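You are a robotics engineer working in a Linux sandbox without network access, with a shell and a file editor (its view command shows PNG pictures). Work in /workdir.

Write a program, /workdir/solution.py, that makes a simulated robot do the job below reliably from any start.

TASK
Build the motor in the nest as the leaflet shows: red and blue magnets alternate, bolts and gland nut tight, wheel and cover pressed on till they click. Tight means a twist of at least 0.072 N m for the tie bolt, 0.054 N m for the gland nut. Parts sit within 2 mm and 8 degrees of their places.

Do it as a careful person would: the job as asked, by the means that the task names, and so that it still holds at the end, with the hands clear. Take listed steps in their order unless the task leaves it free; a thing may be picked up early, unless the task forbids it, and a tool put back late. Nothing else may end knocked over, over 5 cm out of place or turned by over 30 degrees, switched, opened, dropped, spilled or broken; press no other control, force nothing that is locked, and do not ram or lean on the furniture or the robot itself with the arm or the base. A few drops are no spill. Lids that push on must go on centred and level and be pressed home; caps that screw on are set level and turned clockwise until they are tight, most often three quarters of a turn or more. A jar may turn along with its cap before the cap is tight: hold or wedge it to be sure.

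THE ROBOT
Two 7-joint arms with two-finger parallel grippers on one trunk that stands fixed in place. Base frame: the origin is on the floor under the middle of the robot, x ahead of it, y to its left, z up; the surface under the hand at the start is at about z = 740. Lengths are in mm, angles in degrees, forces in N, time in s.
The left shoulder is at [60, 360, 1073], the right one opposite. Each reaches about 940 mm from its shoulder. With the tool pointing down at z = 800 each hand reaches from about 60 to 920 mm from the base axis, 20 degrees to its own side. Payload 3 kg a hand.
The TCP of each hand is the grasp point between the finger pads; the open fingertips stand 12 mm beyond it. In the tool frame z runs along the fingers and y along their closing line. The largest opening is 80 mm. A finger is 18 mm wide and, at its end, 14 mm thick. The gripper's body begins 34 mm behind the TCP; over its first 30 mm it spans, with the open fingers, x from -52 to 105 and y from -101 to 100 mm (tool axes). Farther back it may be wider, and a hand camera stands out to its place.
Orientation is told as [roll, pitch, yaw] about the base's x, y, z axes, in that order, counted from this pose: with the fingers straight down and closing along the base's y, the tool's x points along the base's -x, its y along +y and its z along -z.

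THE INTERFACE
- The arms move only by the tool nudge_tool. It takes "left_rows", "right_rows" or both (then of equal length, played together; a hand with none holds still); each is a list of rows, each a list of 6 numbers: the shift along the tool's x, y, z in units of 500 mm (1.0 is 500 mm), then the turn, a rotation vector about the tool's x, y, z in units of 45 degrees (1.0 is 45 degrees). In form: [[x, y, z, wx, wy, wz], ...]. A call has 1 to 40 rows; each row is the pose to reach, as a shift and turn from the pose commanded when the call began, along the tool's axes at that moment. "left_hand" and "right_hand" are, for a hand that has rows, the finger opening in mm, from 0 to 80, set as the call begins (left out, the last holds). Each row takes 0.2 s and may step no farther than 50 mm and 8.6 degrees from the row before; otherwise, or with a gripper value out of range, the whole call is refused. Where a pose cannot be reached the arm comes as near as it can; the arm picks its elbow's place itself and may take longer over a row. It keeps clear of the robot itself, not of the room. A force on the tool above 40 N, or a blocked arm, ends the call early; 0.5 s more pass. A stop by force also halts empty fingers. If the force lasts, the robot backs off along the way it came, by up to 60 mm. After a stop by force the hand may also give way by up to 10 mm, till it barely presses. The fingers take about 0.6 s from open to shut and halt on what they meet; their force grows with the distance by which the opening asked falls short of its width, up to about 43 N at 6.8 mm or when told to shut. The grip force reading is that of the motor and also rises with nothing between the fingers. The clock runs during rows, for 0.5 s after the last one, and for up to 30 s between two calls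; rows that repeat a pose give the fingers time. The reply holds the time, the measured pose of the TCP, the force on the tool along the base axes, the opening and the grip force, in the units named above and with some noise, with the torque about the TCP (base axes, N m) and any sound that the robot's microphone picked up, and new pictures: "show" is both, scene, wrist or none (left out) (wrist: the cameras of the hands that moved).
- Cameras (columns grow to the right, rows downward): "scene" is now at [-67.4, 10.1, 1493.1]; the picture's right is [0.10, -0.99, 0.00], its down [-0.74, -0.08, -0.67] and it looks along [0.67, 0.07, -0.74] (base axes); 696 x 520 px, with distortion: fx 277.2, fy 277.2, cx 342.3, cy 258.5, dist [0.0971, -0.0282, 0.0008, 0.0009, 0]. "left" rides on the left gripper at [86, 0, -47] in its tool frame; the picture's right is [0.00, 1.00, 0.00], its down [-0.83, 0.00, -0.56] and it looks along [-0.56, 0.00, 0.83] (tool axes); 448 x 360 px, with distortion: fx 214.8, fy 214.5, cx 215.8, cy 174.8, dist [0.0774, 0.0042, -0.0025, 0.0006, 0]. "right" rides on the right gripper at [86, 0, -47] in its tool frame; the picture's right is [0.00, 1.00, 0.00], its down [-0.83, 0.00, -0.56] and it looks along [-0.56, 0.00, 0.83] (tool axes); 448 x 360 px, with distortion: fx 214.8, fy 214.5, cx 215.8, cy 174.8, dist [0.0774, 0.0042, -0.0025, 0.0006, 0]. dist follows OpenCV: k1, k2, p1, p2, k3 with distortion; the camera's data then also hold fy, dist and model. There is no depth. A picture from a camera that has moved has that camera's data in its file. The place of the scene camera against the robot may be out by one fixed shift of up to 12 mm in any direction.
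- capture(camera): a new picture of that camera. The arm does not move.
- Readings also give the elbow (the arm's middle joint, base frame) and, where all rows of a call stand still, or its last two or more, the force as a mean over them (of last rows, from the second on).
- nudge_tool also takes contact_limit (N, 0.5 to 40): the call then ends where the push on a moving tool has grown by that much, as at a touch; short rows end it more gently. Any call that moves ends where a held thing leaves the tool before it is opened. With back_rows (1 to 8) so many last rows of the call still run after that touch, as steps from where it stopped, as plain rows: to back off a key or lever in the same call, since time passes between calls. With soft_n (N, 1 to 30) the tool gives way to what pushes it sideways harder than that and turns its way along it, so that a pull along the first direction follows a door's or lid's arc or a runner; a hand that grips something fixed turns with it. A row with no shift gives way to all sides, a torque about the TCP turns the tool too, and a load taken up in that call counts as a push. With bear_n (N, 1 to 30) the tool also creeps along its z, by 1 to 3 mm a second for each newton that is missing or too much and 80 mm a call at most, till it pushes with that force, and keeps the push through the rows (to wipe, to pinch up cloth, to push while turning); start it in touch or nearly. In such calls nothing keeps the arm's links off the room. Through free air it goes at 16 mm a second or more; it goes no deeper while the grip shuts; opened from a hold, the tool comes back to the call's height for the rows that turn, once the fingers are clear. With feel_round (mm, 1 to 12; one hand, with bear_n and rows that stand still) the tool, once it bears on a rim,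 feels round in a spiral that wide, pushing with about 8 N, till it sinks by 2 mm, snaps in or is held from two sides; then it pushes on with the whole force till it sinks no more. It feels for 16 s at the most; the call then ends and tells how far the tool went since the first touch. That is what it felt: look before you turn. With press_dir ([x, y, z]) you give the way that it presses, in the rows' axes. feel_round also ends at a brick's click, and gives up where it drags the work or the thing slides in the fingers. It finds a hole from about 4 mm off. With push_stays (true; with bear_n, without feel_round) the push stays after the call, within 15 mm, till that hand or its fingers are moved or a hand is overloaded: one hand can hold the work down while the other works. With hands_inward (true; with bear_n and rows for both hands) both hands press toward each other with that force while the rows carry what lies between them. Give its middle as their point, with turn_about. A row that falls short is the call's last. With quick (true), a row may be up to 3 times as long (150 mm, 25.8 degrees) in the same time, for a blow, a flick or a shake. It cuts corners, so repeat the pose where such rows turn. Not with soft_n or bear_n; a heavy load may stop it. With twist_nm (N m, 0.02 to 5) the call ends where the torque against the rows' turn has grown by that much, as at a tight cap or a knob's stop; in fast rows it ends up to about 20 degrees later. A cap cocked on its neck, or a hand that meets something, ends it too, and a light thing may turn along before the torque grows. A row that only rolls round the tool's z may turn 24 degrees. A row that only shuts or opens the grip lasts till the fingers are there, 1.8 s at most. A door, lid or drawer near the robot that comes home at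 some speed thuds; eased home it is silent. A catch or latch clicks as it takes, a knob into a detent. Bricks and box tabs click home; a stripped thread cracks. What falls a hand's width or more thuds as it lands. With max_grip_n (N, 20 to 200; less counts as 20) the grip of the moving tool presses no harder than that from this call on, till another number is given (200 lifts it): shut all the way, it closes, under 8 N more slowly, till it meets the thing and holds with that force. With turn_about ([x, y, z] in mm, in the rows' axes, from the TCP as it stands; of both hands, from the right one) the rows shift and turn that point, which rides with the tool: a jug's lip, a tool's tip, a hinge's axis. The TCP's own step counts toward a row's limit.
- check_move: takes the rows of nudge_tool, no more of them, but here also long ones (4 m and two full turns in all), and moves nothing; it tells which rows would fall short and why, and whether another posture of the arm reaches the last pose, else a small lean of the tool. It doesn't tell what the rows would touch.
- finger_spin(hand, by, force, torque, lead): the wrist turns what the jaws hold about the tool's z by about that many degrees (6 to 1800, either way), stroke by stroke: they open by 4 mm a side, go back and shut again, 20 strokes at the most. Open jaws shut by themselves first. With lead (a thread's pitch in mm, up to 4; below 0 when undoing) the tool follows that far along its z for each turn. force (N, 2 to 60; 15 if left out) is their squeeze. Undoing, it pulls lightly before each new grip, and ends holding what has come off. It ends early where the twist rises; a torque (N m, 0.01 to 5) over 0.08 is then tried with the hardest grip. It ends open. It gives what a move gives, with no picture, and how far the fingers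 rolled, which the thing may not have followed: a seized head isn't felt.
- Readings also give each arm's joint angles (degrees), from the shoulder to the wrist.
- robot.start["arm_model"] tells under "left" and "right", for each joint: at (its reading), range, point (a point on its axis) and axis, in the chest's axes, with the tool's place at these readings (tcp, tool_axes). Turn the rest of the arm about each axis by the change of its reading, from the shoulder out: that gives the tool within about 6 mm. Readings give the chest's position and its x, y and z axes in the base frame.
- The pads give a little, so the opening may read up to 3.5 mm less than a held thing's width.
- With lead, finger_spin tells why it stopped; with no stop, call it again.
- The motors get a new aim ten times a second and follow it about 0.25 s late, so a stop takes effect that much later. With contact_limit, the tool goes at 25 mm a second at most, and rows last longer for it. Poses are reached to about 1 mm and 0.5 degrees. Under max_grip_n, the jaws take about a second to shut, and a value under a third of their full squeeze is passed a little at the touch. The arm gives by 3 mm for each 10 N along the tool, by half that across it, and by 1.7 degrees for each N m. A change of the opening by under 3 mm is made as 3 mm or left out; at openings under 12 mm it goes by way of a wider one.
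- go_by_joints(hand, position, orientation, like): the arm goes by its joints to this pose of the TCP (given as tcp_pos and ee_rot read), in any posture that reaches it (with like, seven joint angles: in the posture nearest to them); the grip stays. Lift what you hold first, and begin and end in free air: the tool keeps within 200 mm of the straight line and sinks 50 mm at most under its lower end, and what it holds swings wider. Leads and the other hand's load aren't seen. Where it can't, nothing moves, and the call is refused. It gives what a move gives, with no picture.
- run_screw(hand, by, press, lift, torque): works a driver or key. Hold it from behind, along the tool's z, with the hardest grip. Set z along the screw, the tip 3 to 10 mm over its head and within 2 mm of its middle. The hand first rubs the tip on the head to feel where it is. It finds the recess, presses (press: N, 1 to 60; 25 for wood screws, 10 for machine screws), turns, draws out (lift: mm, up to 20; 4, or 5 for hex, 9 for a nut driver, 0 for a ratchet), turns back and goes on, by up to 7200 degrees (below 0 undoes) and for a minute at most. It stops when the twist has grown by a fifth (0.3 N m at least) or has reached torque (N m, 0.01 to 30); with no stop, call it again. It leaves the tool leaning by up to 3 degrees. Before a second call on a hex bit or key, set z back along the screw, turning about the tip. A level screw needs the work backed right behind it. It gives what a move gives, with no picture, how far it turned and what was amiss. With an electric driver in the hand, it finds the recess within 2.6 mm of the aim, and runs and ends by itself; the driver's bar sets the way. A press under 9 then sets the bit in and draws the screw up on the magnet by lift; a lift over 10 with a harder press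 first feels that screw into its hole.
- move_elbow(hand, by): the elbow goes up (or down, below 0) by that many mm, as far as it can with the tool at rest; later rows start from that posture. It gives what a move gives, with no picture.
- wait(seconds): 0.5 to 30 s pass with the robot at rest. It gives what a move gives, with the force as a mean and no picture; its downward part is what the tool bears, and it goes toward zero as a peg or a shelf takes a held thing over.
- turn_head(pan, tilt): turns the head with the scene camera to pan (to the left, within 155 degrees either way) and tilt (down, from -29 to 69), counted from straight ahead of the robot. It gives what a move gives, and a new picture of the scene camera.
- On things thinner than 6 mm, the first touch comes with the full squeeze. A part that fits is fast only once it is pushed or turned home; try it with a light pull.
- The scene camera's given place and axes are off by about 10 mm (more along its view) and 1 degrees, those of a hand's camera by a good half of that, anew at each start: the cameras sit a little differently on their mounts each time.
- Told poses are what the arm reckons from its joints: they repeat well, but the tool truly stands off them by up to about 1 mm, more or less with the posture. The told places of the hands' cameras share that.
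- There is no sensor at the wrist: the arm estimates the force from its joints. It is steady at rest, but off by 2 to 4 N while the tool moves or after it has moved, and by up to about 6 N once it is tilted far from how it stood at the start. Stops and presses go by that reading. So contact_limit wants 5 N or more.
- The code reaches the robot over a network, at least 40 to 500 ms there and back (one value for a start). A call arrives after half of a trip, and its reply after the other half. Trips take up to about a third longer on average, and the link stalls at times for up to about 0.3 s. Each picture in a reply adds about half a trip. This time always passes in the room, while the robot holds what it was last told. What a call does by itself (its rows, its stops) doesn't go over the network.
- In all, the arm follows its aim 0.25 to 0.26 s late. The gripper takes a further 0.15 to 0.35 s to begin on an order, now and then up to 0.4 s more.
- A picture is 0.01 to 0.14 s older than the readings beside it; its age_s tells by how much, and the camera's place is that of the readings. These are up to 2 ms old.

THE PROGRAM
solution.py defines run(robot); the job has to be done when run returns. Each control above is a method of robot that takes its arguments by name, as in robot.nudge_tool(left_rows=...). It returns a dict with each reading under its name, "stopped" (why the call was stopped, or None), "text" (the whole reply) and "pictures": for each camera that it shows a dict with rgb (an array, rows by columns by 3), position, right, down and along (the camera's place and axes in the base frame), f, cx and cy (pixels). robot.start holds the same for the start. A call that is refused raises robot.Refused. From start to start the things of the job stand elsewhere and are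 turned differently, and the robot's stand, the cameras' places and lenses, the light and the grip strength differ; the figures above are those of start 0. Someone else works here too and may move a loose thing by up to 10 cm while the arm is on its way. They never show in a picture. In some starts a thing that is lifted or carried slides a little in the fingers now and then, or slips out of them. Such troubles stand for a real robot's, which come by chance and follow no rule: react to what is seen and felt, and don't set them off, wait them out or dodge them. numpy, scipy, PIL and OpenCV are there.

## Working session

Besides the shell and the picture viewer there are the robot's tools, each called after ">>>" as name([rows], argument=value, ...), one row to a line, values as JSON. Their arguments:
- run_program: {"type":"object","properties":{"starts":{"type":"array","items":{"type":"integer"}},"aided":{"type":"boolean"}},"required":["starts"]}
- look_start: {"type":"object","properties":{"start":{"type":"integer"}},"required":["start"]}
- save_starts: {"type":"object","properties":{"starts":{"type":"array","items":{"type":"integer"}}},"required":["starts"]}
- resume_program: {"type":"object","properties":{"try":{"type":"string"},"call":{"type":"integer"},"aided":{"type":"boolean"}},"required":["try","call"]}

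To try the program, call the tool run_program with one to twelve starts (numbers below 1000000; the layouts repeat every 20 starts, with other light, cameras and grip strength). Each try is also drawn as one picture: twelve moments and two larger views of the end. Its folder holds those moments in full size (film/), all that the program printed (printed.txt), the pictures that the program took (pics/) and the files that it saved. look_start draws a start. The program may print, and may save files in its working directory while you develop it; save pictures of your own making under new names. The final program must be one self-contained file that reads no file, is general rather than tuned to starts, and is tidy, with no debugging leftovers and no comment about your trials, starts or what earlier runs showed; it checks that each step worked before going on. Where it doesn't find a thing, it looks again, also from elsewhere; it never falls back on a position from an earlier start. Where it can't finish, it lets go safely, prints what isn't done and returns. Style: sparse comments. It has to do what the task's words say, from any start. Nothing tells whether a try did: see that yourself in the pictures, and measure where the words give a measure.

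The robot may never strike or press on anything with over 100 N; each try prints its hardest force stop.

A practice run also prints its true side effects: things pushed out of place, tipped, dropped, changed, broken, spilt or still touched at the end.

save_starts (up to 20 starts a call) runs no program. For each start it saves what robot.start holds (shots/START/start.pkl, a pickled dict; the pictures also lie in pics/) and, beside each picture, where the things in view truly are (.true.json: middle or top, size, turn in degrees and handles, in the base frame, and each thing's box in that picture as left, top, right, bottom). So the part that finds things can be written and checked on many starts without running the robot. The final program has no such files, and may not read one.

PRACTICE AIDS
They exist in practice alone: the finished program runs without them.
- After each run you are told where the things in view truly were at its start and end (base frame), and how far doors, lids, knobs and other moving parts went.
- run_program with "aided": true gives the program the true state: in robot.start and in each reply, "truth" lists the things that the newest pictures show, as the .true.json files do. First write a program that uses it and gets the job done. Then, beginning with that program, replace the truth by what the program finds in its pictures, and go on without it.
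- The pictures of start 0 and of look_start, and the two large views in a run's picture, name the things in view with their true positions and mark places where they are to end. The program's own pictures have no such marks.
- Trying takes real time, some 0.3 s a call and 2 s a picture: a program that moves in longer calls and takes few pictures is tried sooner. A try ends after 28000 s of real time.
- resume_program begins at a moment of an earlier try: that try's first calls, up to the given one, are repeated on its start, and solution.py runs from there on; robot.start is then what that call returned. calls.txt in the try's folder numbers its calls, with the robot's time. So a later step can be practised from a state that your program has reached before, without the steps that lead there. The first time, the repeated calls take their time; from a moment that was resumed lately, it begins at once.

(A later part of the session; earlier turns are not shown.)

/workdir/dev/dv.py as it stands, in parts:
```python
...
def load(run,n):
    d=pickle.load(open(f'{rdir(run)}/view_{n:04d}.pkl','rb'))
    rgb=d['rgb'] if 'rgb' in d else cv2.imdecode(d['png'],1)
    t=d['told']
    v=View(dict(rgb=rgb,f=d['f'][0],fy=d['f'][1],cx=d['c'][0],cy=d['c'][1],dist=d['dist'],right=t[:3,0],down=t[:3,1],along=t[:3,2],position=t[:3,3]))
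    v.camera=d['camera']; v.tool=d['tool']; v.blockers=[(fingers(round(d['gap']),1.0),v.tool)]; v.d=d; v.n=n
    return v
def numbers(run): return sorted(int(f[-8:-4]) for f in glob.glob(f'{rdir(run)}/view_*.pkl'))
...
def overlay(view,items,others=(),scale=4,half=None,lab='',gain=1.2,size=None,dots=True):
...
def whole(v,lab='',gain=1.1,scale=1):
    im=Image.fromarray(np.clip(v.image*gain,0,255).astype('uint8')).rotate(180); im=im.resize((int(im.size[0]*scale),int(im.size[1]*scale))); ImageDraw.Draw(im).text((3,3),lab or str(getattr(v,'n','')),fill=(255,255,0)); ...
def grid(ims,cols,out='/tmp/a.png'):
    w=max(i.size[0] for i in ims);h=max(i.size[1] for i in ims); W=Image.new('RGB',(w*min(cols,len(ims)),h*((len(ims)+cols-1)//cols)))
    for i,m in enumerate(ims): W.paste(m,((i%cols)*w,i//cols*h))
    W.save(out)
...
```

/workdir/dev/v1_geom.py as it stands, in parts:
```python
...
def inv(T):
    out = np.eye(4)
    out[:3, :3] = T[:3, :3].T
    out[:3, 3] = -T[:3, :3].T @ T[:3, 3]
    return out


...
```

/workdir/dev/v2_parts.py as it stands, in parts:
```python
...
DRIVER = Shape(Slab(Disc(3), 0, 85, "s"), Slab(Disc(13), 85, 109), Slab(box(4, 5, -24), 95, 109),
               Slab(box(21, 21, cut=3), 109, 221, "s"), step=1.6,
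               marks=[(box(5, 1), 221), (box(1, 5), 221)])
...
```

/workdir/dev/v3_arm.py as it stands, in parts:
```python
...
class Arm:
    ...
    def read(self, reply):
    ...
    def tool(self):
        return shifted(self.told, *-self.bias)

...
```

>>> run_program(starts=[260,261,262,263,264,265,266,267,268,269,271,36], aided=true)

```text
start 260: the program ran to its end; ended at 2293 s after 470 calls; force stops 1, the hardest at 40 N; side effects: none; picture: runs/029_start260/film.png
truly, at the start (base frame, mm): front flange middle [596.0, 248.0, 747.0], turned -81.0 degrees; wound stator middle [731.0, 636.0, 766.0], turned -71.0 degrees; rear shield middle [785.0, 540.0, 752.0], turned 77.0 degrees; slotted rotor middle [476.0, 78.0, 797.0], turned -7.0 degrees; sealed bearing middle [700.0, 361.0, 761.0], turned -90.0 degrees; sealed bearing middle [700.0, 419.0, 761.0], turned -90.0 degrees; balance ring middle [700.0, 477.0, 761.0], turned -90.0 degrees; preload washer middle [700.0, 535.0, 758.0], turned -90.0 degrees; red magnet middle [570.0, 34.0, 759.0], turned -90.0 degrees; blue magnet middle [570.0, -38.0, 759.0], turned -90.0 degrees; red magnet middle [570.0, -2.0, 759.0], turned -90.0 degrees; blue magnet middle [570.0, -74.0, 759.0], turned -90.0 degrees; hall board middle [585.0, -160.0, 761.0], turned -90.0 degrees; tie bolt middle [725.0, 59.0, 779.0], turned -90.0 degrees; tie bolt middle [725.0, 23.0, 779.0], turned -90.0 degrees; tie bolt middle [725.0, -13.0, 779.0], turned -90.0 degrees
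truly, at the end (base frame, mm): front flange middle [620.0, 150.0, 784.0], turned -91.0 degrees; wound stator middle [618.0, 149.0, 814.0], turned -91.0 degrees; rear shield middle [620.0, 149.0, 849.0], turned 89.0 degrees; slotted rotor middle [620.0, 150.0, 809.0], turned -3.0 degrees; preload washer middle [620.0, 150.0, 846.0], turned -115.0 degrees; hall board middle [621.0, 149.0, 858.0], turned -90.0 degrees; tie bolt middle [644.0, 173.0, 819.0], turned -160.0 degrees; tie bolt middle [597.0, 174.0, 819.0], turned 106.0 degrees; tie bolt middle [596.0, 127.0, 819.0], turned -155.0 degrees; tie bolt middle [643.0, 126.0, 819.0], turned -155.0 degrees; encoder wheel middle [510.0, -150.0, 745.0], turned 50.0 degrees; encoder cover middle [484.0, -76.0, 756.0], turned 174.0 degrees; gland nut middle [645.0, -94.0, 748.0], turned 22.0 degrees; electric cross screwdriver shaft middle [720.0, -158.0, 795.0], turned to -37905.4 degrees (shut 0.0, open 360.0); way bar (green end pushed in: it drives in; red: o middle [714.0, -159.0, 848.0], slid to 5.0 (shut -5.0, open 5.0); electric cross screwdriver middle [718.0, -159.0, 899.0], turned -89.0 degrees
truly, parts that move: electric cross screwdriver shaft turns from 0 (shut) to 360 (open) degrees: -37905.4 at the start, -37905.4 to -37905.4 on the way, -37905.4 at the end; way bar (green end pushed in: it drives in; red: o slides from -5 (shut) to 5 (open) mm: 5 at the start, 5 to 5 on the way, 5 at the end
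ERR RuntimeError('dev time limit')

start 261: the program ran to its end; ended at 1863 s after 418 calls; force stops 0; side effects: none; picture: runs/029_start261/film.png
truly, at the start (base frame, mm): front flange middle [503.0, -61.0, 747.0], turned -89.0 degrees; wound stator middle [666.0, 546.0, 766.0], turned 24.0 degrees; rear shield middle [635.0, 359.0, 752.0], turned 159.0 degrees; slotted rotor middle [659.0, 242.0, 797.0], turned -158.0 degrees; sealed bearing middle [750.0, 311.0, 761.0], turned -90.0 degrees; sealed bearing middle [750.0, 369.0, 761.0], turned -90.0 degrees; balance ring middle [750.0, 427.0, 761.0], turned -90.0 degrees; preload washer middle [750.0, 485.0, 758.0], turned -90.0 degrees; red magnet middle [620.0, -16.0, 759.0], turned -90.0 degrees; blue magnet middle [620.0, -88.0, 759.0], turned -90.0 degrees; red magnet middle [620.0, -52.0, 759.0], turned -90.0 degrees; blue magnet middle [620.0, -124.0, 759.0], turned -90.0 degrees; hall board middle [635.0, -210.0, 761.0], turned -90.0 degrees; tie bolt middle [775.0, 9.0, 779.0], turned -90.0 degrees; tie bolt middle [775.0, -27.0, 779.0], turned -90.0 degrees; tie bolt middle [775.0, -63.0, 779.0], turned -90.0 degrees
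truly, at the end (base frame, mm): front flange middle [670.0, 100.0, 784.0], turned -90.0 degrees; wound stator middle [668.0, 99.0, 814.0], turned -90.0 degrees; rear shield middle [670.0, 100.0, 849.0], turned 180.0 degrees; slotted rotor middle [670.0, 100.0, 809.0], turned 176.0 degrees; preload washer middle [670.0, 100.0, 846.0], turned -128.0 degrees; hall board middle [670.0, 100.0, 858.0], turned -90.0 degrees; tie bolt middle [694.0, 123.0, 819.0], turned 81.0 degrees; tie bolt middle [647.0, 124.0, 819.0], turned 46.0 degrees; tie bolt middle [647.0, 77.0, 819.0], turned 153.0 degrees; tie bolt middle [694.0, 76.0, 819.0], turned 140.0 degrees; encoder wheel middle [725.0, -142.0, 745.0], turned 47.0 degrees; encoder cover middle [690.0, 11.0, 756.0], turned 152.0 degrees; gland nut middle [877.0, -92.0, 748.0], turned -155.0 degrees; electric cross screwdriver middle [769.0, -206.0, 899.0], turned -90.0 degrees; way bar (green end pushed in: it drives in; red: o middle [764.0, -207.0, 848.0], slid to 5.0 (shut -5.0, open 5.0); electric cross screwdriver shaft middle [770.0, -207.0, 795.0], turned to -26192.7 degrees (shut 0.0, open 360.0)
truly, parts that move: way bar (green end pushed in: it drives in; red: o slides from -5 (shut) to 5 (open) mm: 5 at the start, 5 to 5 on the way, 5 at the end; electric cross screwdriver shaft turns from 0 (shut) to 360 (open) degrees: -26192.7 at the start, -26192.7 to -26192.7 on the way, -26192.7 at the end
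ERR RuntimeError('dev time limit')

start 262: the program ran to its end; ended at 1758 s after 404 calls; force stops 0; side effects: none; picture: runs/029_start262/film.png
truly, at the start (base frame, mm): front flange middle [860.0, -36.0, 747.0], turned 23.0 degrees; wound stator middle [614.0, 393.0, 766.0], turned 19.0 degrees; rear shield middle [443.0, 85.0, 752.0], turned -21.0 degrees; slotted rotor middle [755.0, 418.0, 797.0], turned 124.0 degrees; sealed bearing middle [800.0, 161.0, 761.0], turned -90.0 degrees; sealed bearing middle [800.0, 219.0, 761.0], turned -90.0 degrees; balance ring middle [800.0, 277.0, 761.0], turned -90.0 degrees; preload washer middle [799.0, 335.0, 758.0], turned -94.0 degrees; red magnet middle [670.0, -166.0, 759.0], turned -90.0 degrees; blue magnet middle [670.0, -238.0, 759.0], turned -90.0 degrees; red magnet middle [670.0, -202.0, 759.0], turned -90.0 degrees; blue magnet middle [670.0, -274.0, 759.0], turned -90.0 degrees; hall board middle [685.0, -360.0, 761.0], turned -90.0 degrees; tie bolt middle [825.0, -141.0, 779.0], turned -90.0 degrees; tie bolt middle [825.0, -177.0, 779.0], turned -90.0 degrees; tie bolt middle [825.0, -213.0, 779.0], turned -90.0 degrees
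truly, at the end (base frame, mm): front flange middle [720.0, -50.0, 784.0], turned 0.0 degrees; wound stator middle [717.0, -50.0, 814.0], turned -90.0 degrees; rear shield middle [720.0, -50.0, 849.0], turned 0.0 degrees; slotted rotor middle [720.0, -50.0, 809.0], turned 95.0 degrees; preload washer middle [720.0, -50.0, 846.0], turned -117.0 degrees; hall board middle [720.0, -49.0, 858.0], turned -90.0 degrees; tie bolt middle [743.0, -26.0, 819.0], turned 73.0 degrees; tie bolt middle [696.0, -27.0, 819.0], turned 91.0 degrees; tie bolt middle [697.0, -74.0, 819.0], turned 146.0 degrees; tie bolt middle [744.0, -73.0, 819.0], turned 141.0 degrees; encoder wheel middle [720.0, -50.0, 864.0], turned -30.0 degrees; encoder cover middle [720.0, -50.0, 866.0], turned -90.0 degrees; gland nut middle [720.0, -50.0, 885.0], turned -159.0 degrees
truly, parts that move: way bar (green end pushed in: it drives in; red: o slides from -5 (shut) to 5 (open) mm: 5 at the start, 5 to 5 on the way, 5 at the end
the motor is built t=1758

start 263: the program ran to its end; ended at 1505 s after 380 calls; force stops 0; side effects: none; picture: runs/029_start263/film.png
truly, at the start (base frame, mm): front flange middle [745.0, 54.0, 747.0], turned -174.0 degrees; wound stator middle [770.0, 483.0, 766.0], turned 69.0 degrees; rear shield middle [493.0, 400.0, 752.0], turned 144.0 degrees; slotted rotor middle [565.0, 24.0, 803.0], turned -96.0 degrees; sealed bearing middle [700.0, 211.0, 761.0], turned -90.0 degrees; sealed bearing middle [700.0, 269.0, 761.0], turned -90.0 degrees; balance ring middle [700.0, 327.0, 761.0], turned -90.0 degrees; preload washer middle [701.0, 384.0, 758.0], turned -90.0 degrees; red magnet middle [570.0, -116.0, 759.0], turned -90.0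 degrees; blue magnet middle [570.0, -188.0, 759.0], turned -90.0 degrees; red magnet middle [570.0, -152.0, 759.0], turned -90.0 degrees; blue magnet middle [570.0, -224.0, 759.0], turned -90.0 degrees; hall board middle [585.0, -310.0, 761.0], turned -90.0 degrees; tie bolt middle [725.0, -91.0, 779.0], turned -90.0 degrees; tie bolt middle [725.0, -127.0, 779.0], turned -90.0 degrees; tie bolt middle [725.0, -163.0, 779.0], turned -90.0 degrees
truly, at the end (base frame, mm): front flange middle [620.0, 0.0, 784.0], turned 179.0 degrees; wound stator middle [618.0, 0.0, 814.0], turned -91.0 degrees; rear shield middle [620.0, 0.0, 849.0], turned 89.0 degrees; slotted rotor middle [620.0, 0.0, 809.0], turned -91.0 degrees; preload washer middle [620.0, 0.0, 846.0], turned -124.0 degrees; hall board middle [621.0, -1.0, 858.0], turned -90.0 degrees; tie bolt middle [644.0, 23.0, 819.0], turned 69.0 degrees; tie bolt middle [597.0, 24.0, 819.0], turned 116.0 degrees; tie bolt middle [596.0, -23.0, 819.0], turned 144.0 degrees; tie bolt middle [643.0, -24.0, 819.0], turned 132.0 degrees; encoder wheel middle [620.0, 0.0, 864.0], turned -160.0 degrees; encoder cover middle [620.0, 0.0, 866.0], turned 104.0 degrees; gland nut middle [620.0, 0.0, 885.0], turned 144.0 degrees; electric cross screwdriver middle [719.0, -306.0, 899.0], turned -90.0 degrees; cross screwdriver middle [720.0, -394.0, 841.0], turned -90.0 degrees; way bar (green end pushed in: it drives in; red: o middle [714.0, -307.0, 848.0], slid to 5.0 (shut -5.0, open 5.0)
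truly, parts that move: way bar (green end pushed in: it drives in; red: o slides from -5 (shut) to 5 (open) mm: 5 at the start, 5 to 5 on the way, 5 at the end; electric cross screwdriver shaft turns from 0 (shut) to 360 (open) degrees: 0 at the start, 0 to 0 on the way, 0 at the end
the motor is built t=1505

start 264: the program ran to its end; ended at 903 s after 275 calls; force stops 0; side effects: none; picture: runs/029_start264/film.png
truly, at the start (base frame, mm): front flange middle [514.0, 90.0, 747.0], turned -45.0 degrees; wound stator middle [621.0, -22.0, 766.0], turned -8.0 degrees; rear shield middle [905.0, 293.0, 752.0], turned 80.0 degrees; slotted rotor middle [582.0, 313.0, 797.0], turned -66.0 degrees; sealed bearing middle [800.0, 161.0, 761.0], turned -90.0 degrees; sealed bearing middle [800.0, 219.0, 761.0], turned -90.0 degrees; balance ring middle [800.0, 277.0, 761.0], turned -90.0 degrees; preload washer middle [800.0, 335.0, 758.0], turned -90.0 degrees; red magnet middle [670.0, -166.0, 759.0], turned -90.0 degrees; blue magnet middle [670.0, -238.0, 759.0], turned -90.0 degrees; red magnet middle [670.0, -202.0, 759.0], turned -90.0 degrees; blue magnet middle [670.0, -274.0, 759.0], turned -90.0 degrees; hall board middle [685.0, -360.0, 761.0], turned -90.0 degrees; tie bolt middle [825.0, -141.0, 779.0], turned -90.0 degrees; tie bolt middle [825.0, -177.0, 779.0], turned -90.0 degrees; tie bolt middle [825.0, -213.0, 779.0], turned -90.0 degrees
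truly, at the end (base frame, mm): front flange middle [720.0, -50.0, 784.0], turned -90.0 degrees; wound stator middle [717.0, -51.0, 814.0], turned -90.0 degrees; rear shield middle [719.0, -51.0, 849.0], turned 81.0 degrees; slotted rotor middle [720.0, -50.0, 809.0], turned -88.0 degrees; preload washer middle [719.0, -50.0, 846.0], turned -123.0 degrees; hall board middle [685.0, -360.0, 761.0], turned -90.0 degrees; tie bolt middle [741.0, -18.0, 820.0], turned -47.0 degrees; tie bolt middle [825.0, -177.0, 779.0], turned -90.0 degrees; tie bolt middle [825.0, -213.0, 779.0], turned -90.0 degrees; tie bolt middle [825.0, -249.0, 779.0], turned -90.0 degrees; encoder wheel middle [577.0, -216.0, 745.0], turned 26.0 degrees; encoder cover middle [660.0, 86.0, 756.0], turned -139.0 degrees; gland nut middle [542.0, -299.0, 748.0], turned -127.0 degrees
not done: bolt 1 t=903

start 265: the program ran to its end; ended at 884 s after 250 calls; force stops 0; side effects: none; picture: runs/029_start265/film.png
truly, at the start (base frame, mm): front flange middle [793.0, 25.0, 747.0], turned -1.0 degrees; wound stator middle [638.0, 310.0, 766.0], turned 174.0 degrees; rear shield middle [871.0, 302.0, 752.0], turned 138.0 degrees; slotted rotor middle [692.0, 395.0, 797.0], turned -175.0 degrees; sealed bearing middle [750.0, 211.0, 761.0], turned -90.0 degrees; sealed bearing middle [750.0, 269.0, 761.0], turned -90.0 degrees; balance ring middle [750.0, 327.0, 761.0], turned -90.0 degrees; preload washer middle [750.0, 385.0, 758.0], turned -90.0 degrees; red magnet middle [620.0, -116.0, 759.0], turned -90.0 degrees; blue magnet middle [620.0, -188.0, 759.0], turned -90.0 degrees; red magnet middle [620.0, -152.0, 759.0], turned -90.0 degrees; blue magnet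 middle [620.0, -224.0, 759.0], turned -90.0 degrees; hall board middle [635.0, -310.0, 761.0], turned -90.0 degrees; tie bolt middle [775.0, -91.0, 779.0], turned -90.0 degrees; tie bolt middle [775.0, -127.0, 779.0], turned -90.0 degrees; tie bolt middle [775.0, -163.0, 779.0], turned -90.0 degrees
truly, at the end (base frame, mm): front flange middle [670.0, 0.0, 784.0], turned 0.0 degrees; wound stator middle [667.0, -1.0, 814.0], turned -90.0 degrees; rear shield middle [670.0, 0.0, 849.0], turned -180.0 degrees; slotted rotor middle [670.0, 0.0, 809.0], turned -179.0 degrees; preload washer middle [670.0, -1.0, 846.0], turned -119.0 degrees; hall board middle [635.0, -310.0, 761.0], turned -90.0 degrees; tie bolt middle [694.0, 23.0, 822.0], turned -135.0 degrees; tie bolt middle [775.0, -127.0, 779.0], turned -90.0 degrees; tie bolt middle [775.0, -163.0, 779.0], turned -90.0 degrees; tie bolt middle [775.0, -199.0, 779.0], turned -90.0 degrees; encoder wheel middle [713.0, -464.0, 745.0], turned 110.0 degrees; encoder cover middle [565.0, -422.0, 756.0], turned 36.0 degrees; gland nut middle [695.0, -117.0, 748.0], turned 45.0 degrees
truly, parts that move: way bar (green end pushed in: it drives in; red: o slides from -5 (shut) to 5 (open) mm: 5 at the start, 5 to 5 on the way, 5 at the end; electric cross screwdriver shaft turns from 0 (shut) to 360 (open) degrees: 0 at the start, 0 to 0 on the way, 0 at the end
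not done: bolt 1 t=884

start 266: the program ran to its end; ended at 1994 s after 425 calls; force stops 0; side effects: none; picture: runs/029_start266/film.png
truly, at the start (base frame, mm): front flange middle [732.0, 419.0, 747.0], turned -8.0 degrees; wound stator middle [521.0, 296.0, 766.0], turned 133.0 degrees; rear shield middle [365.0, 402.0, 752.0], turned -51.0 degrees; slotted rotor middle [814.0, 367.0, 797.0], turned -44.0 degrees; sealed bearing middle [650.0, 261.0, 761.0], turned -90.0 degrees; sealed bearing middle [650.0, 319.0, 761.0], turned -90.0 degrees; balance ring middle [650.0, 377.0, 761.0], turned -90.0 degrees; preload washer middle [650.0, 436.0, 758.0], turned -77.0 degrees; red magnet middle [520.0, -66.0, 759.0], turned -90.0 degrees; blue magnet middle [520.0, -138.0, 759.0], turned -90.0 degrees; red magnet middle [520.0, -102.0, 759.0], turned -90.0 degrees; blue magnet middle [520.0, -174.0, 759.0], turned -90.0 degrees; hall board middle [535.0, -260.0, 761.0], turned -90.0 degrees; tie bolt middle [675.0, -41.0, 779.0], turned -90.0 degrees; tie bolt middle [675.0, -77.0, 779.0], turned -90.0 degrees; tie bolt middle [675.0, -113.0, 779.0], turned -90.0 degrees
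truly, at the end (base frame, mm): front flange middle [570.0, 50.0, 784.0], turned 1.0 degrees; wound stator middle [568.0, 49.0, 814.0], turned -89.0 degrees; rear shield middle [570.0, 49.0, 849.0], turned -89.0 degrees; slotted rotor middle [570.0, 49.0, 809.0], turned -85.0 degrees; preload washer middle [570.0, 49.0, 846.0], turned -109.0 degrees; hall board middle [570.0, 48.0, 858.0], turned -89.0 degrees; tie bolt middle [593.0, 74.0, 819.0], turned 160.0 degrees; tie bolt middle [546.0, 73.0, 819.0], turned 122.0 degrees; tie bolt middle [547.0, 26.0, 819.0], turned 129.0 degrees; tie bolt middle [594.0, 27.0, 819.0], turned -155.0 degrees; encoder wheel middle [615.0, -259.0, 745.0], turned -138.0 degrees; encoder cover middle [474.0, 99.0, 756.0], turned 154.0 degrees; gland nut middle [607.0, -35.0, 748.0], turned 107.0 degrees; electric cross screwdriver shaft middle [670.0, -258.0, 795.0], turned to -25407.9 degrees (shut 0.0, open 360.0); cross screwdriver middle [670.0, -344.0, 841.0], turned -90.0 degrees; electric cross screwdriver middle [672.0, -260.0, 899.0], turned -92.0 degrees
truly, parts that move: electric cross screwdriver shaft turns from 0 (shut) to 360 (open) degrees: -25407.9 at the start, -25407.9 to -25407.9 on the way, -25407.9 at the end
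ERR RuntimeError('dev time limit')

start 267: the program ran to its end; ended at 1634 s after 318 calls; force stops 0; side effects: bm tools power is still touched; picture: runs/029_start267/film.png
truly, at the start (base frame, mm): front flange middle [728.0, 173.0, 747.0], turned -111.0 degrees; wound stator middle [447.0, -13.0, 766.0], turned -12.0 degrees; rear shield middle [718.0, 383.0, 752.0], turned 88.0 degrees; slotted rotor middle [682.0, 14.0, 797.0], turned 161.0 degrees; sealed bearing middle [650.0, 211.0, 761.0], turned -90.0 degrees; sealed bearing middle [650.0, 269.0, 761.0], turned -90.0 degrees; balance ring middle [650.0, 327.0, 761.0], turned -90.0 degrees; preload washer middle [650.0, 385.0, 758.0], turned -90.0 degrees; red magnet middle [520.0, -116.0, 759.0], turned -90.0 degrees; blue magnet middle [520.0, -188.0, 759.0], turned -90.0 degrees; red magnet middle [520.0, -152.0, 759.0], turned -90.0 degrees; blue magnet middle [520.0, -224.0, 759.0], turned -90.0 degrees; hall board middle [535.0, -310.0, 761.0], turned -90.0 degrees; tie bolt middle [675.0, -91.0, 779.0], turned -90.0 degrees; tie bolt middle [675.0, -127.0, 779.0], turned -90.0 degrees; tie bolt middle [675.0, -163.0, 779.0], turned -90.0 degrees
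truly, at the end (base frame, mm): front flange middle [570.0, 0.0, 784.0], turned -90.0 degrees; wound stator middle [568.0, 0.0, 814.0], turned -90.0 degrees; rear shield middle [571.0, 0.0, 849.0], turned 91.0 degrees; slotted rotor middle [571.0, 1.0, 809.0], turned -179.0 degrees; preload washer middle [570.0, 0.0, 846.0], turned -121.0 degrees; hall board middle [535.0, -310.0, 761.0], turned -90.0 degrees; tie bolt middle [594.0, 24.0, 819.0], turned 75.0 degrees; tie bolt middle [547.0, 24.0, 819.0], turned 47.0 degrees; tie bolt middle [547.0, -23.0, 819.0], turned 154.0 degrees; tie bolt middle [594.0, -23.0, 822.0], turned -8.0 degrees; encoder wheel middle [596.0, -277.0, 745.0], turned -127.0 degrees; encoder cover middle [596.0, -172.0, 756.0], turned 158.0 degrees; gland nut middle [456.0, -273.0, 748.0], turned 120.0 degrees; electric cross screwdriver middle [595.0, -15.0, 1005.0], turned -60.0 degrees; way bar (green end pushed in: it drives in; red: o middle [586.0, -21.0, 955.0], slid to 5.0 (shut -5.0, open 5.0); electric cross screwdriver shaft middle [587.0, -22.0, 902.0], turned to -37950.7 degrees (shut 0.0, open 360.0)
truly, parts that move: way bar (green end pushed in: it drives in; red: o slides from -5 (shut) to 5 (open) mm: 5 at the start, 5 to 5 on the way, 5 at the end; electric cross screwdriver shaft turns from 0 (shut) to 360 (open) degrees: 0 at the start, -37950.7 to 0 on the way, -37950.7 at the end
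ERR RuntimeError('dev time limit')

start 268: the program ran to its end; ended at 1416 s after 293 calls; force stops 0; side effects: bm tools power is still touched; picture: runs/029_start268/film.png
truly, at the start (base frame, mm): front flange middle [571.0, 22.0, 747.0], turned 102.0 degrees; wound stator middle [483.0, 374.0, 766.0], turned 86.0 degrees; rear shield middle [633.0, 241.0, 752.0], turned -130.0 degrees; slotted rotor middle [847.0, 305.0, 797.0], turned -102.0 degrees; sealed bearing middle [750.0, 261.0, 761.0], turned -90.0 degrees; sealed bearing middle [750.0, 319.0, 761.0], turned -90.0 degrees; balance ring middle [750.0, 377.0, 761.0], turned -90.0 degrees; preload washer middle [750.0, 435.0, 758.0], turned -90.0 degrees; red magnet middle [620.0, -66.0, 759.0], turned -90.0 degrees; blue magnet middle [620.0, -138.0, 759.0], turned -90.0 degrees; red magnet middle [620.0, -102.0, 759.0], turned -90.0 degrees; blue magnet middle [620.0, -174.0, 759.0], turned -90.0 degrees; hall board middle [635.0, -260.0, 761.0], turned -90.0 degrees; tie bolt middle [775.0, -41.0, 779.0], turned -90.0 degrees; tie bolt middle [775.0, -77.0, 779.0], turned -90.0 degrees; tie bolt middle [775.0, -113.0, 779.0], turned -90.0 degrees
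truly, at the end (base frame, mm): front flange middle [670.0, 50.0, 784.0], turned 90.0 degrees; wound stator middle [667.0, 50.0, 814.0], turned -91.0 degrees; rear shield middle [670.0, 50.0, 849.0], turned -90.0 degrees; slotted rotor middle [670.0, 50.0, 809.0], turned -98.0 degrees; preload washer middle [670.0, 51.0, 846.0], turned -123.0 degrees; hall board middle [635.0, -260.0, 761.0], turned -90.0 degrees; tie bolt middle [694.0, 73.0, 819.0], turned 79.0 degrees; tie bolt middle [647.0, 74.0, 822.0], turned 158.0 degrees; tie bolt middle [647.0, 27.0, 822.0], turned -75.0 degrees; tie bolt middle [694.0, 26.0, 822.0], turned -83.0 degrees; encoder wheel middle [510.0, -168.0, 745.0], turned -175.0 degrees; encoder cover middle [502.0, 117.0, 756.0], turned -36.0 degrees; gland nut middle [647.0, 132.0, 748.0], turned -112.0 degrees; electric cross screwdriver middle [643.0, 72.0, 1007.0], turned -61.0 degrees; way bar (green end pushed in: it drives in; red: o middle [638.0, 69.0, 957.0], slid to 5.0 (shut -5.0, open 5.0); electric cross screwdriver shaft middle [641.0, 71.0, 903.0], turned to -22406.6 degrees (shut 0.0, open 360.0)
truly, parts that move: way bar (green end pushed in: it drives in; red: o slides from -5 (shut) to 5 (open) mm: 5 at the start, 5 to 5 on the way, 5 at the end; electric cross screwdriver shaft turns from 0 (shut) to 360 (open) degrees: 0 at the start, -22406.6 to 0 on the way, -22406.6 at the end
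ERR RuntimeError('dev time limit')

start 269: the program ran to its end; ended at 848 s after 261 calls; force stops 0; side effects: none; picture: runs/029_start269/film.png
truly, at the start (base frame, mm): front flange middle [432.0, 396.0, 747.0], turned 0.0 degrees; wound stator middle [493.0, 283.0, 766.0], turned 150.0 degrees; rear shield middle [595.0, 463.0, 752.0], turned -99.0 degrees; slotted rotor middle [455.0, 85.0, 797.0], turned -26.0 degrees; sealed bearing middle [700.0, 311.0, 761.0], turned -90.0 degrees; sealed bearing middle [700.0, 368.0, 761.0], turned -88.0 degrees; balance ring middle [700.0, 427.0, 761.0], turned -90.0 degrees; preload washer middle [700.0, 485.0, 758.0], turned -90.0 degrees; red magnet middle [570.0, -16.0, 759.0], turned -90.0 degrees; blue magnet middle [570.0, -88.0, 759.0], turned -90.0 degrees; red magnet middle [570.0, -52.0, 759.0], turned -90.0 degrees; blue magnet middle [570.0, -124.0, 759.0], turned -90.0 degrees; hall board middle [585.0, -210.0, 761.0], turned -90.0 degrees; tie bolt middle [725.0, 9.0, 779.0], turned -90.0 degrees; tie bolt middle [725.0, -27.0, 779.0], turned -90.0 degrees; tie bolt middle [725.0, -63.0, 779.0], turned -90.0 degrees
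truly, at the end (base frame, mm): front flange middle [620.0, 100.0, 784.0], turned 0.0 degrees; wound stator middle [493.0, 283.0, 766.0], turned 150.0 degrees; rear shield middle [595.0, 463.0, 752.0], turned -99.0 degrees; slotted rotor middle [620.0, 100.0, 809.0], turned -2.0 degrees; sealed bearing middle [620.0, 100.0, 788.0], turned -120.0 degrees; sealed bearing middle [700.0, 368.0, 761.0], turned -88.0 degrees; balance ring middle [700.0, 427.0, 761.0], turned -90.0 degrees; preload washer middle [700.0, 485.0, 758.0], turned -90.0 degrees; blue magnet middle [562.0, -110.0, 762.0], turned -82.0 degrees; hall board middle [585.0, -210.0, 761.0], turned -90.0 degrees; tie bolt middle [725.0, 9.0, 779.0], turned -90.0 degrees; tie bolt middle [725.0, -27.0, 779.0], turned -90.0 degrees; tie bolt middle [725.0, -63.0, 779.0], turned -90.0 degrees; encoder wheel middle [514.0, 12.0, 745.0], turned -153.0 degrees; encoder cover middle [813.0, -208.0, 756.0], turned 0.0 degrees; gland nut middle [533.0, 160.0, 748.0], turned -125.0 degrees
truly, parts that move: way bar (green end pushed in: it drives in; red: o slides from -5 (shut) to 5 (open) mm: 5 at the start, 5 to 5 on the way, 5 at the end
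not done: magnet 4 t=848

start 271: the program ran to its end; ended at 1629 s after 391 calls; force stops 0; side effects: none; picture: runs/029_start271/film.png
truly, at the start (base frame, mm): front flange middle [570.0, 337.0, 747.0], turned -144.0 degrees; wound stator middle [521.0, 110.0, 766.0], turned -104.0 degrees; rear shield middle [447.0, 473.0, 752.0], turned 45.0 degrees; slotted rotor middle [819.0, 342.0, 797.0], turned 142.0 degrees; sealed bearing middle [750.0, 361.0, 761.0], turned -90.0 degrees; sealed bearing middle [750.0, 419.0, 761.0], turned -90.0 degrees; balance ring middle [750.0, 477.0, 761.0], turned -90.0 degrees; preload washer middle [750.0, 535.0, 758.0], turned -90.0 degrees; red magnet middle [620.0, 34.0, 759.0], turned -90.0 degrees; blue magnet middle [620.0, -38.0, 759.0], turned -90.0 degrees; red magnet middle [620.0, -2.0, 759.0], turned -90.0 degrees; blue magnet middle [620.0, -74.0, 759.0], turned -90.0 degrees; hall board middle [635.0, -160.0, 761.0], turned -90.0 degrees; tie bolt middle [775.0, 59.0, 779.0], turned -90.0 degrees; tie bolt middle [775.0, 23.0, 779.0], turned -90.0 degrees; tie bolt middle [775.0, -13.0, 779.0], turned -90.0 degrees
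truly, at the end (base frame, mm): front flange middle [670.0, 150.0, 784.0], turned 179.0 degrees; wound stator middle [668.0, 149.0, 814.0], turned -91.0 degrees; rear shield middle [670.0, 150.0, 849.0], turned -2.0 degrees; tie bolt middle [694.0, 173.0, 819.0], turned -65.0 degrees; tie bolt middle [647.0, 174.0, 819.0], turned 103.0 degrees; tie bolt middle [646.0, 127.0, 819.0], turned 159.0 degrees; tie bolt middle [693.0, 126.0, 819.0], turned -130.0 degrees; encoder cover middle [670.0, 150.0, 866.0], turned -90.0 degrees; gland nut middle [670.0, 150.0, 885.0], turned 148.0 degrees
truly, parts that move: electric cross screwdriver shaft turns from 0 (shut) to 360 (open) degrees: 0 at the start, 0 to 0 on the way, 0 at the end; way bar (green end pushed in: it drives in; red: o slides from -5 (shut) to 5 (open) mm: 5 at the start, 5 to 5 on the way, 5 at the end
the motor is built t=1629

start 36: the program ran to its end; ended at 1394 s after 303 calls; force stops 0; side effects: bm tools power is still touched; picture: runs/029_start36/film.png
truly, at the start (base frame, mm): front flange middle [412.0, 68.0, 747.0], turned -48.0 degrees; wound stator middle [430.0, -134.0, 766.0], turned 120.0 degrees; rear shield middle [508.0, 291.0, 752.0], turned -47.0 degrees; slotted rotor middle [725.0, 112.0, 797.0], turned 91.0 degrees; sealed bearing middle [650.0, 161.0, 761.0], turned -90.0 degrees; sealed bearing middle [650.0, 219.0, 761.0], turned -90.0 degrees; balance ring middle [650.0, 277.0, 761.0], turned -90.0 degrees; preload washer middle [650.0, 335.0, 758.0], turned -90.0 degrees; red magnet middle [520.0, -166.0, 759.0], turned -90.0 degrees; blue magnet middle [520.0, -238.0, 759.0], turned -90.0 degrees; red magnet middle [520.0, -202.0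, 759.0], turned -90.0 degrees; blue magnet middle [520.0, -274.0, 759.0], turned -90.0 degrees; hall board middle [535.0, -360.0, 761.0], turned -90.0 degrees; tie bolt middle [675.0, -141.0, 779.0], turned -90.0 degrees; tie bolt middle [675.0, -177.0, 779.0], turned -90.0 degrees; tie bolt middle [675.0, -213.0, 779.0], turned -90.0 degrees
truly, at the end (base frame, mm): front flange middle [570.0, -50.0, 784.0], turned 0.0 degrees; wound stator middle [568.0, -50.0, 814.0], turned -90.0 degrees; rear shield middle [570.0, -50.0, 849.0], turned -91.0 degrees; slotted rotor middle [571.0, -50.0, 809.0], turned 87.0 degrees; preload washer middle [570.0, -50.0, 846.0], turned -134.0 degrees; hall board middle [535.0, -360.0, 761.0], turned -90.0 degrees; tie bolt middle [594.0, -27.0, 819.0], turned 75.0 degrees; tie bolt middle [547.0, -27.0, 822.0], turned 92.0 degrees; tie bolt middle [547.0, -74.0, 822.0], turned -74.0 degrees; tie bolt middle [594.0, -74.0, 822.0], turned 104.0 degrees; encoder wheel middle [610.0, -397.0, 745.0], turned 138.0 degrees; encoder cover middle [451.0, -458.0, 756.0], turned 88.0 degrees; gland nut middle [323.0, -277.0, 748.0], turned 49.0 degrees; electric cross screwdriver middle [540.0, -28.0, 941.0], turned -60.0 degrees; way bar (green end pushed in: it drives in; red: o middle [534.0, -32.0, 891.0], slid to 5.0 (shut -5.0, open 5.0); electric cross screwdriver shaft middle [536.0, -31.0, 838.0], turned to -20958.5 degrees (shut 0.0, open 360.0)
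truly, parts that move: way bar (green end pushed in: it drives in; red: o slides from -5 (shut) to 5 (open) mm: 5 at the start, 5 to 5 on the way, 5 at the end; electric cross screwdriver shaft turns from 0 (shut) to 360 (open) degrees: -20958.5 at the start, -20958.5 to -20958.5 on the way, -20958.5 at the end
ERR RuntimeError('dev time limit')
```

```bash
cd /workdir/dev; for s in 36 267 268; do echo "=========== $s"; sed -n '/== tighten/,$p' ../runs/029_start$s/log.txt | grep -v 'confirm.*True\|redness\|^  File\|^    [a-z]' | cut -c1-330 | head -24; done
```

```text
=========== 36
== tighten bolt 1 t=869
   gripped right (-0.7,0.0,198.6 y0.0 t179.9) lean 1 cost 2 gap 41.9 j [  7.  18.  -7. 114.   3.  47.  -2.]
   in hand v286 0.55 0 [-0.14 -0.41 -0.43 -0.43 -2.05 -0.25] load (28.9,28.7,123.9 y30.2 t2.3) 
   [287 run_screw] heard: click | turned: 0.0 | stopped: the twist has grown
## state 287 t=917 ok
== tighten bolt 2 t=917
   in hand v288 0.57 0 [-0.06 -0.15 -0.11 -0.06 -0.28 -0.11] load (-22.8,23.9,123.6 y29.9 t0.3) 
   [289 run_screw] turned: 0.0 | stopped: the bit has found no recess
   in hand v290 0.56 0 [-0.02  0.02 -0.02 -0.04  0.04 -0.  ] load (-24.5,24.7,123.3 y29.9 t0.3) 
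   [291 run_screw] turned: 0.0 | stopped: no touch within 4 cm
   in hand v292 0.59 0 [-0.04  0.02  0.02  0.07  0.11  0.02] load (-22.7,20.6,122.3 y29.9 t0.2) 
   [293 run_screw] turned: 0.0 | stopped: the bit has found no recess
   in hand v294 0.55 0 [-0.01  0.06  0.27  0.02 -0.01  0.03] load (-21.6,25.6,123.1 y29.9 t0.2) 
   [295 run_screw] turned: 0.0 | stopped: it turns freely and follows no thread
   in hand v296 0.55 0 [-0.03  0.02  0.05  0.02  0.3   0.02] load (-27.9,22.3,123.2 y29.9 t0.3) 
   [297 run_screw] turned: 0.0 | stopped: no touch within 4 cm
   in hand v298 0.58 0 [-0.02 -0.01  0.01 -0.03 -0.05 -0.01] load (-20.4,22.0,122.6 y29.9 t0.2) 
   [299 run_screw] turned: 0.0 | stopped: the bit has found no recess
   in hand v300 0.52 0 [-0.01  0.03  0.4  -0.01  0.21  0.  ] load (-25.2,27.4,122.5 y29.9 t0.5) 
   [301 run_screw] turned: 0.0 | stopped: the bit has found no recess
the bolt 2 is not tight
   in hand v302 0.56 0 [ 0.01 -0.09 -0.04 -0.01  0.17 -0.07] load (-24.1,23.3,122.7 y30.0 t0.1) 
   [303 run_screw] turned: 0.0 | stopped: the bit has found no recess
Traceback (most recent call last):
=========== 267
== tighten bolt 1 t=840
   gripped right (-0.2,-0.0,198.6 y-0.0 t179.9) lean 0 cost 2 gap 42.0 j [  6.  19.  -1. 113.   1.  48.   4.]
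   in hand v289 0.59 0 [-0.21 -0.45  0.04 -0.26 -1.93 -0.21] load (28.4,27.7,122.8 y30.0 t1.8) 
   [290 run_screw] heard: click | turned: 0.0 | stopped: the twist has grown
## state 290 t=883 ok
== tighten bolt 2 t=883
   in hand v291 0.54 0 [-0.08 -0.22 -0.13 -0.22 -0.38 -0.11] load (-22.2,25.3,124.1 y30.2 t0.7) 
   [292 run_screw] turned: 0.0 | stopped: the bit has left its recess
   in hand v293 0.55 0 [-0.08 -0.03  0.09 -0.12 -1.02 -0.  ] load (-21.6,26.7,122.7 y30.0 t0.9) 
   [294 run_screw] heard: click | turned: 0.0 | stopped: the twist has grown
## state 294 t=940 ok
== tighten bolt 3 t=940
   in hand v295 0.54 0 [-0.09  0.07  0.07 -0.   -0.35  0.06] load (-22.9,-22.7,124.5 y29.9 t0.5) 
   [296 run_screw] turned: 0.0 | stopped: the bit has found no recess
   in hand v297 0.57 0 [-0.06  0.08  0.14  0.14  0.2   0.08] load (-25.2,-22.6,122.9 y29.8 t0.2) 
   [298 run_screw] turned: 0.0 | stopped: no touch within 4 cm
   in hand v299 0.55 0 [-0.08  0.03  0.07  0.03  0.12  0.04] load (-23.0,-25.7,122.9 y30.3 t0.3) 
   [300 run_screw] turned: 0.0 | stopped: no touch within 4 cm
   in hand v301 0.57 0 [-0.05 -0.07  0.02 -0.03 -0.07 -0.01] load (-21.3,-20.5,123.3 y29.8 t0.4) 
   [302 run_screw] turned: 0.0 | stopped: the bit has found no recess
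   in hand v303 0.53 0 [-0.12 -0.03  0.27  0.2  -2.52  0.02] load (-18.5,-20.1,122.6 y29.9 t2.5) 
   [304 run_screw] heard: click | turned: 0.0 | stopped: the twist has grown
## state 304 t=1162 ok
== tighten bolt 4 t=1162
=========== 268
== tighten bolt 1 t=871
   gripped right (-0.4,0.0,199.1 y0.0 t180.0) lean 0 cost 3 gap 42.3 j [ 9. 37. -1. 84.  1. 59.  6.]
   in hand v276 0.51 0 [-0.14 -0.34 -0.08 -0.24 -2.11 -0.21] load (29.4,26.7,123.2 y30.2 t2.5) 
   [277 run_screw] heard: click | turned: 0.0 | stopped: the twist has grown
## state 277 t=916 ok
== tighten bolt 2 t=916
   in hand v278 0.5 0 [-0.07 -0.13 -0.04  0.05 -0.15 -0.1 ] load (-22.1,23.3,124.5 y30.1 t0.5) 
   [279 run_screw] turned: 0.0 | stopped: the bit has found no recess
   in hand v280 0.48 0 [-0.06 -0.01 -0.04 -0.04 -0.01 -0.02] load (-23.9,24.9,123.1 y30.2 t0.4) 
   [281 run_screw] turned: 0.0 | stopped: the bit has found no recess
   in hand v282 0.5 0 [-0.05 -0.1  -0.03  0.13  0.35 -0.07] load (-23.2,19.9,123.1 y30.3 t0.7) 
   [283 run_screw] turned: 0.0 | stopped: the bit has found no recess
   in hand v284 0.52 0 [-0.01 -0.09 -0.   -0.08  0.12 -0.07] load (-21.1,25.7,123.0 y29.7 t0.2) 
   [285 run_screw] turned: 0.0 | stopped: it turns freely and follows no thread
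   in hand v286 0.54 0 [-0.03  0.07 -0.01  0.    0.25  0.02] load (-26.4,22.5,123.5 y29.8 t0.3) 
   [287 run_screw] turned: 0.0 | stopped: no touch within 4 cm
   in hand v288 0.52 0 [-0.02  0.02 -0.01 -0.03 -0.05 -0.01] load (-19.5,21.9,122.9 y30.2 t0.1) 
   [289 run_screw] turned: 0.0 | stopped: the bit has found no recess
   in hand v290 0.51 0 [-0.01  0.03 -0.    0.03  0.3   0.01] load (-25.0,27.1,122.8 y30.1 t0.4) 
   [291 run_screw] turned: 0.0 | stopped: it turns freely and follows no thread
the bolt 2 is not tight
   in hand v292 0.52 0 [-0.01  0.02 -0.   -0.02 -0.02 -0.01] load (-21.9,23.6,122.7 y30.2 t0.2) 
   [293 run_screw] turned: 0.0 | stopped: the bit has found no recess
Traceback (most recent call last):
```

```bash
cd /workdir/dev; cat > /tmp/e9.py <<'EOF'
exec(open('/workdir/dev/dv.py').read())
ims=[]
for run,n in (('029_start36',286),('029_start267',289),('029_start268',276)):
    v=load(run,n); ims.append(overlay(v,[(DRIVER,v.tool@inv(v.d['grasp']))],size=510,half=130,lab=str(n)))
ns=numbers('029_start36'); i=ns.index(286)
for n in ns[i-2:i]:
    v=load('029_start36',n); ims.append(overlay(v,[(DRIVER,v.d['poses']['driver'])],size=510,lab=str(n)))
ims.append(whole(load('029_start36',286),scale=1.13))
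grid(ims,3)
EOF
python3 /tmp/e9.py; grep -h -A4 'tighten bolt 1' ../runs/029_start36/log.txt | cut -c1-150
```

```text
== tighten bolt 1 t=869
   confirm v281 True 0.85 [ 0.97  0.59 -0.26  0.33 -0.41  0.59] (99.7,-305.7,4.8 y0.6 t0.5) 
   confirm v282 True 0.86 [ 0.4   0.06 -0.32 -0.19 -0.4   0.21] (102.9,-307.0,4.5 y0.8 t0.8) 
   confirm v282 True 0.83 [ 0.03 -0.95  0.68 -0.2  -0.02  0.18] (99.8,-307.1,5.5 y0.8 t0.5) 
   gripped right (-0.7,0.0,198.6 y0.0 t179.9) lean 1 cost 2 gap 41.9 j [  7.  18.  -7. 114.   3.  47.  -2.]
```

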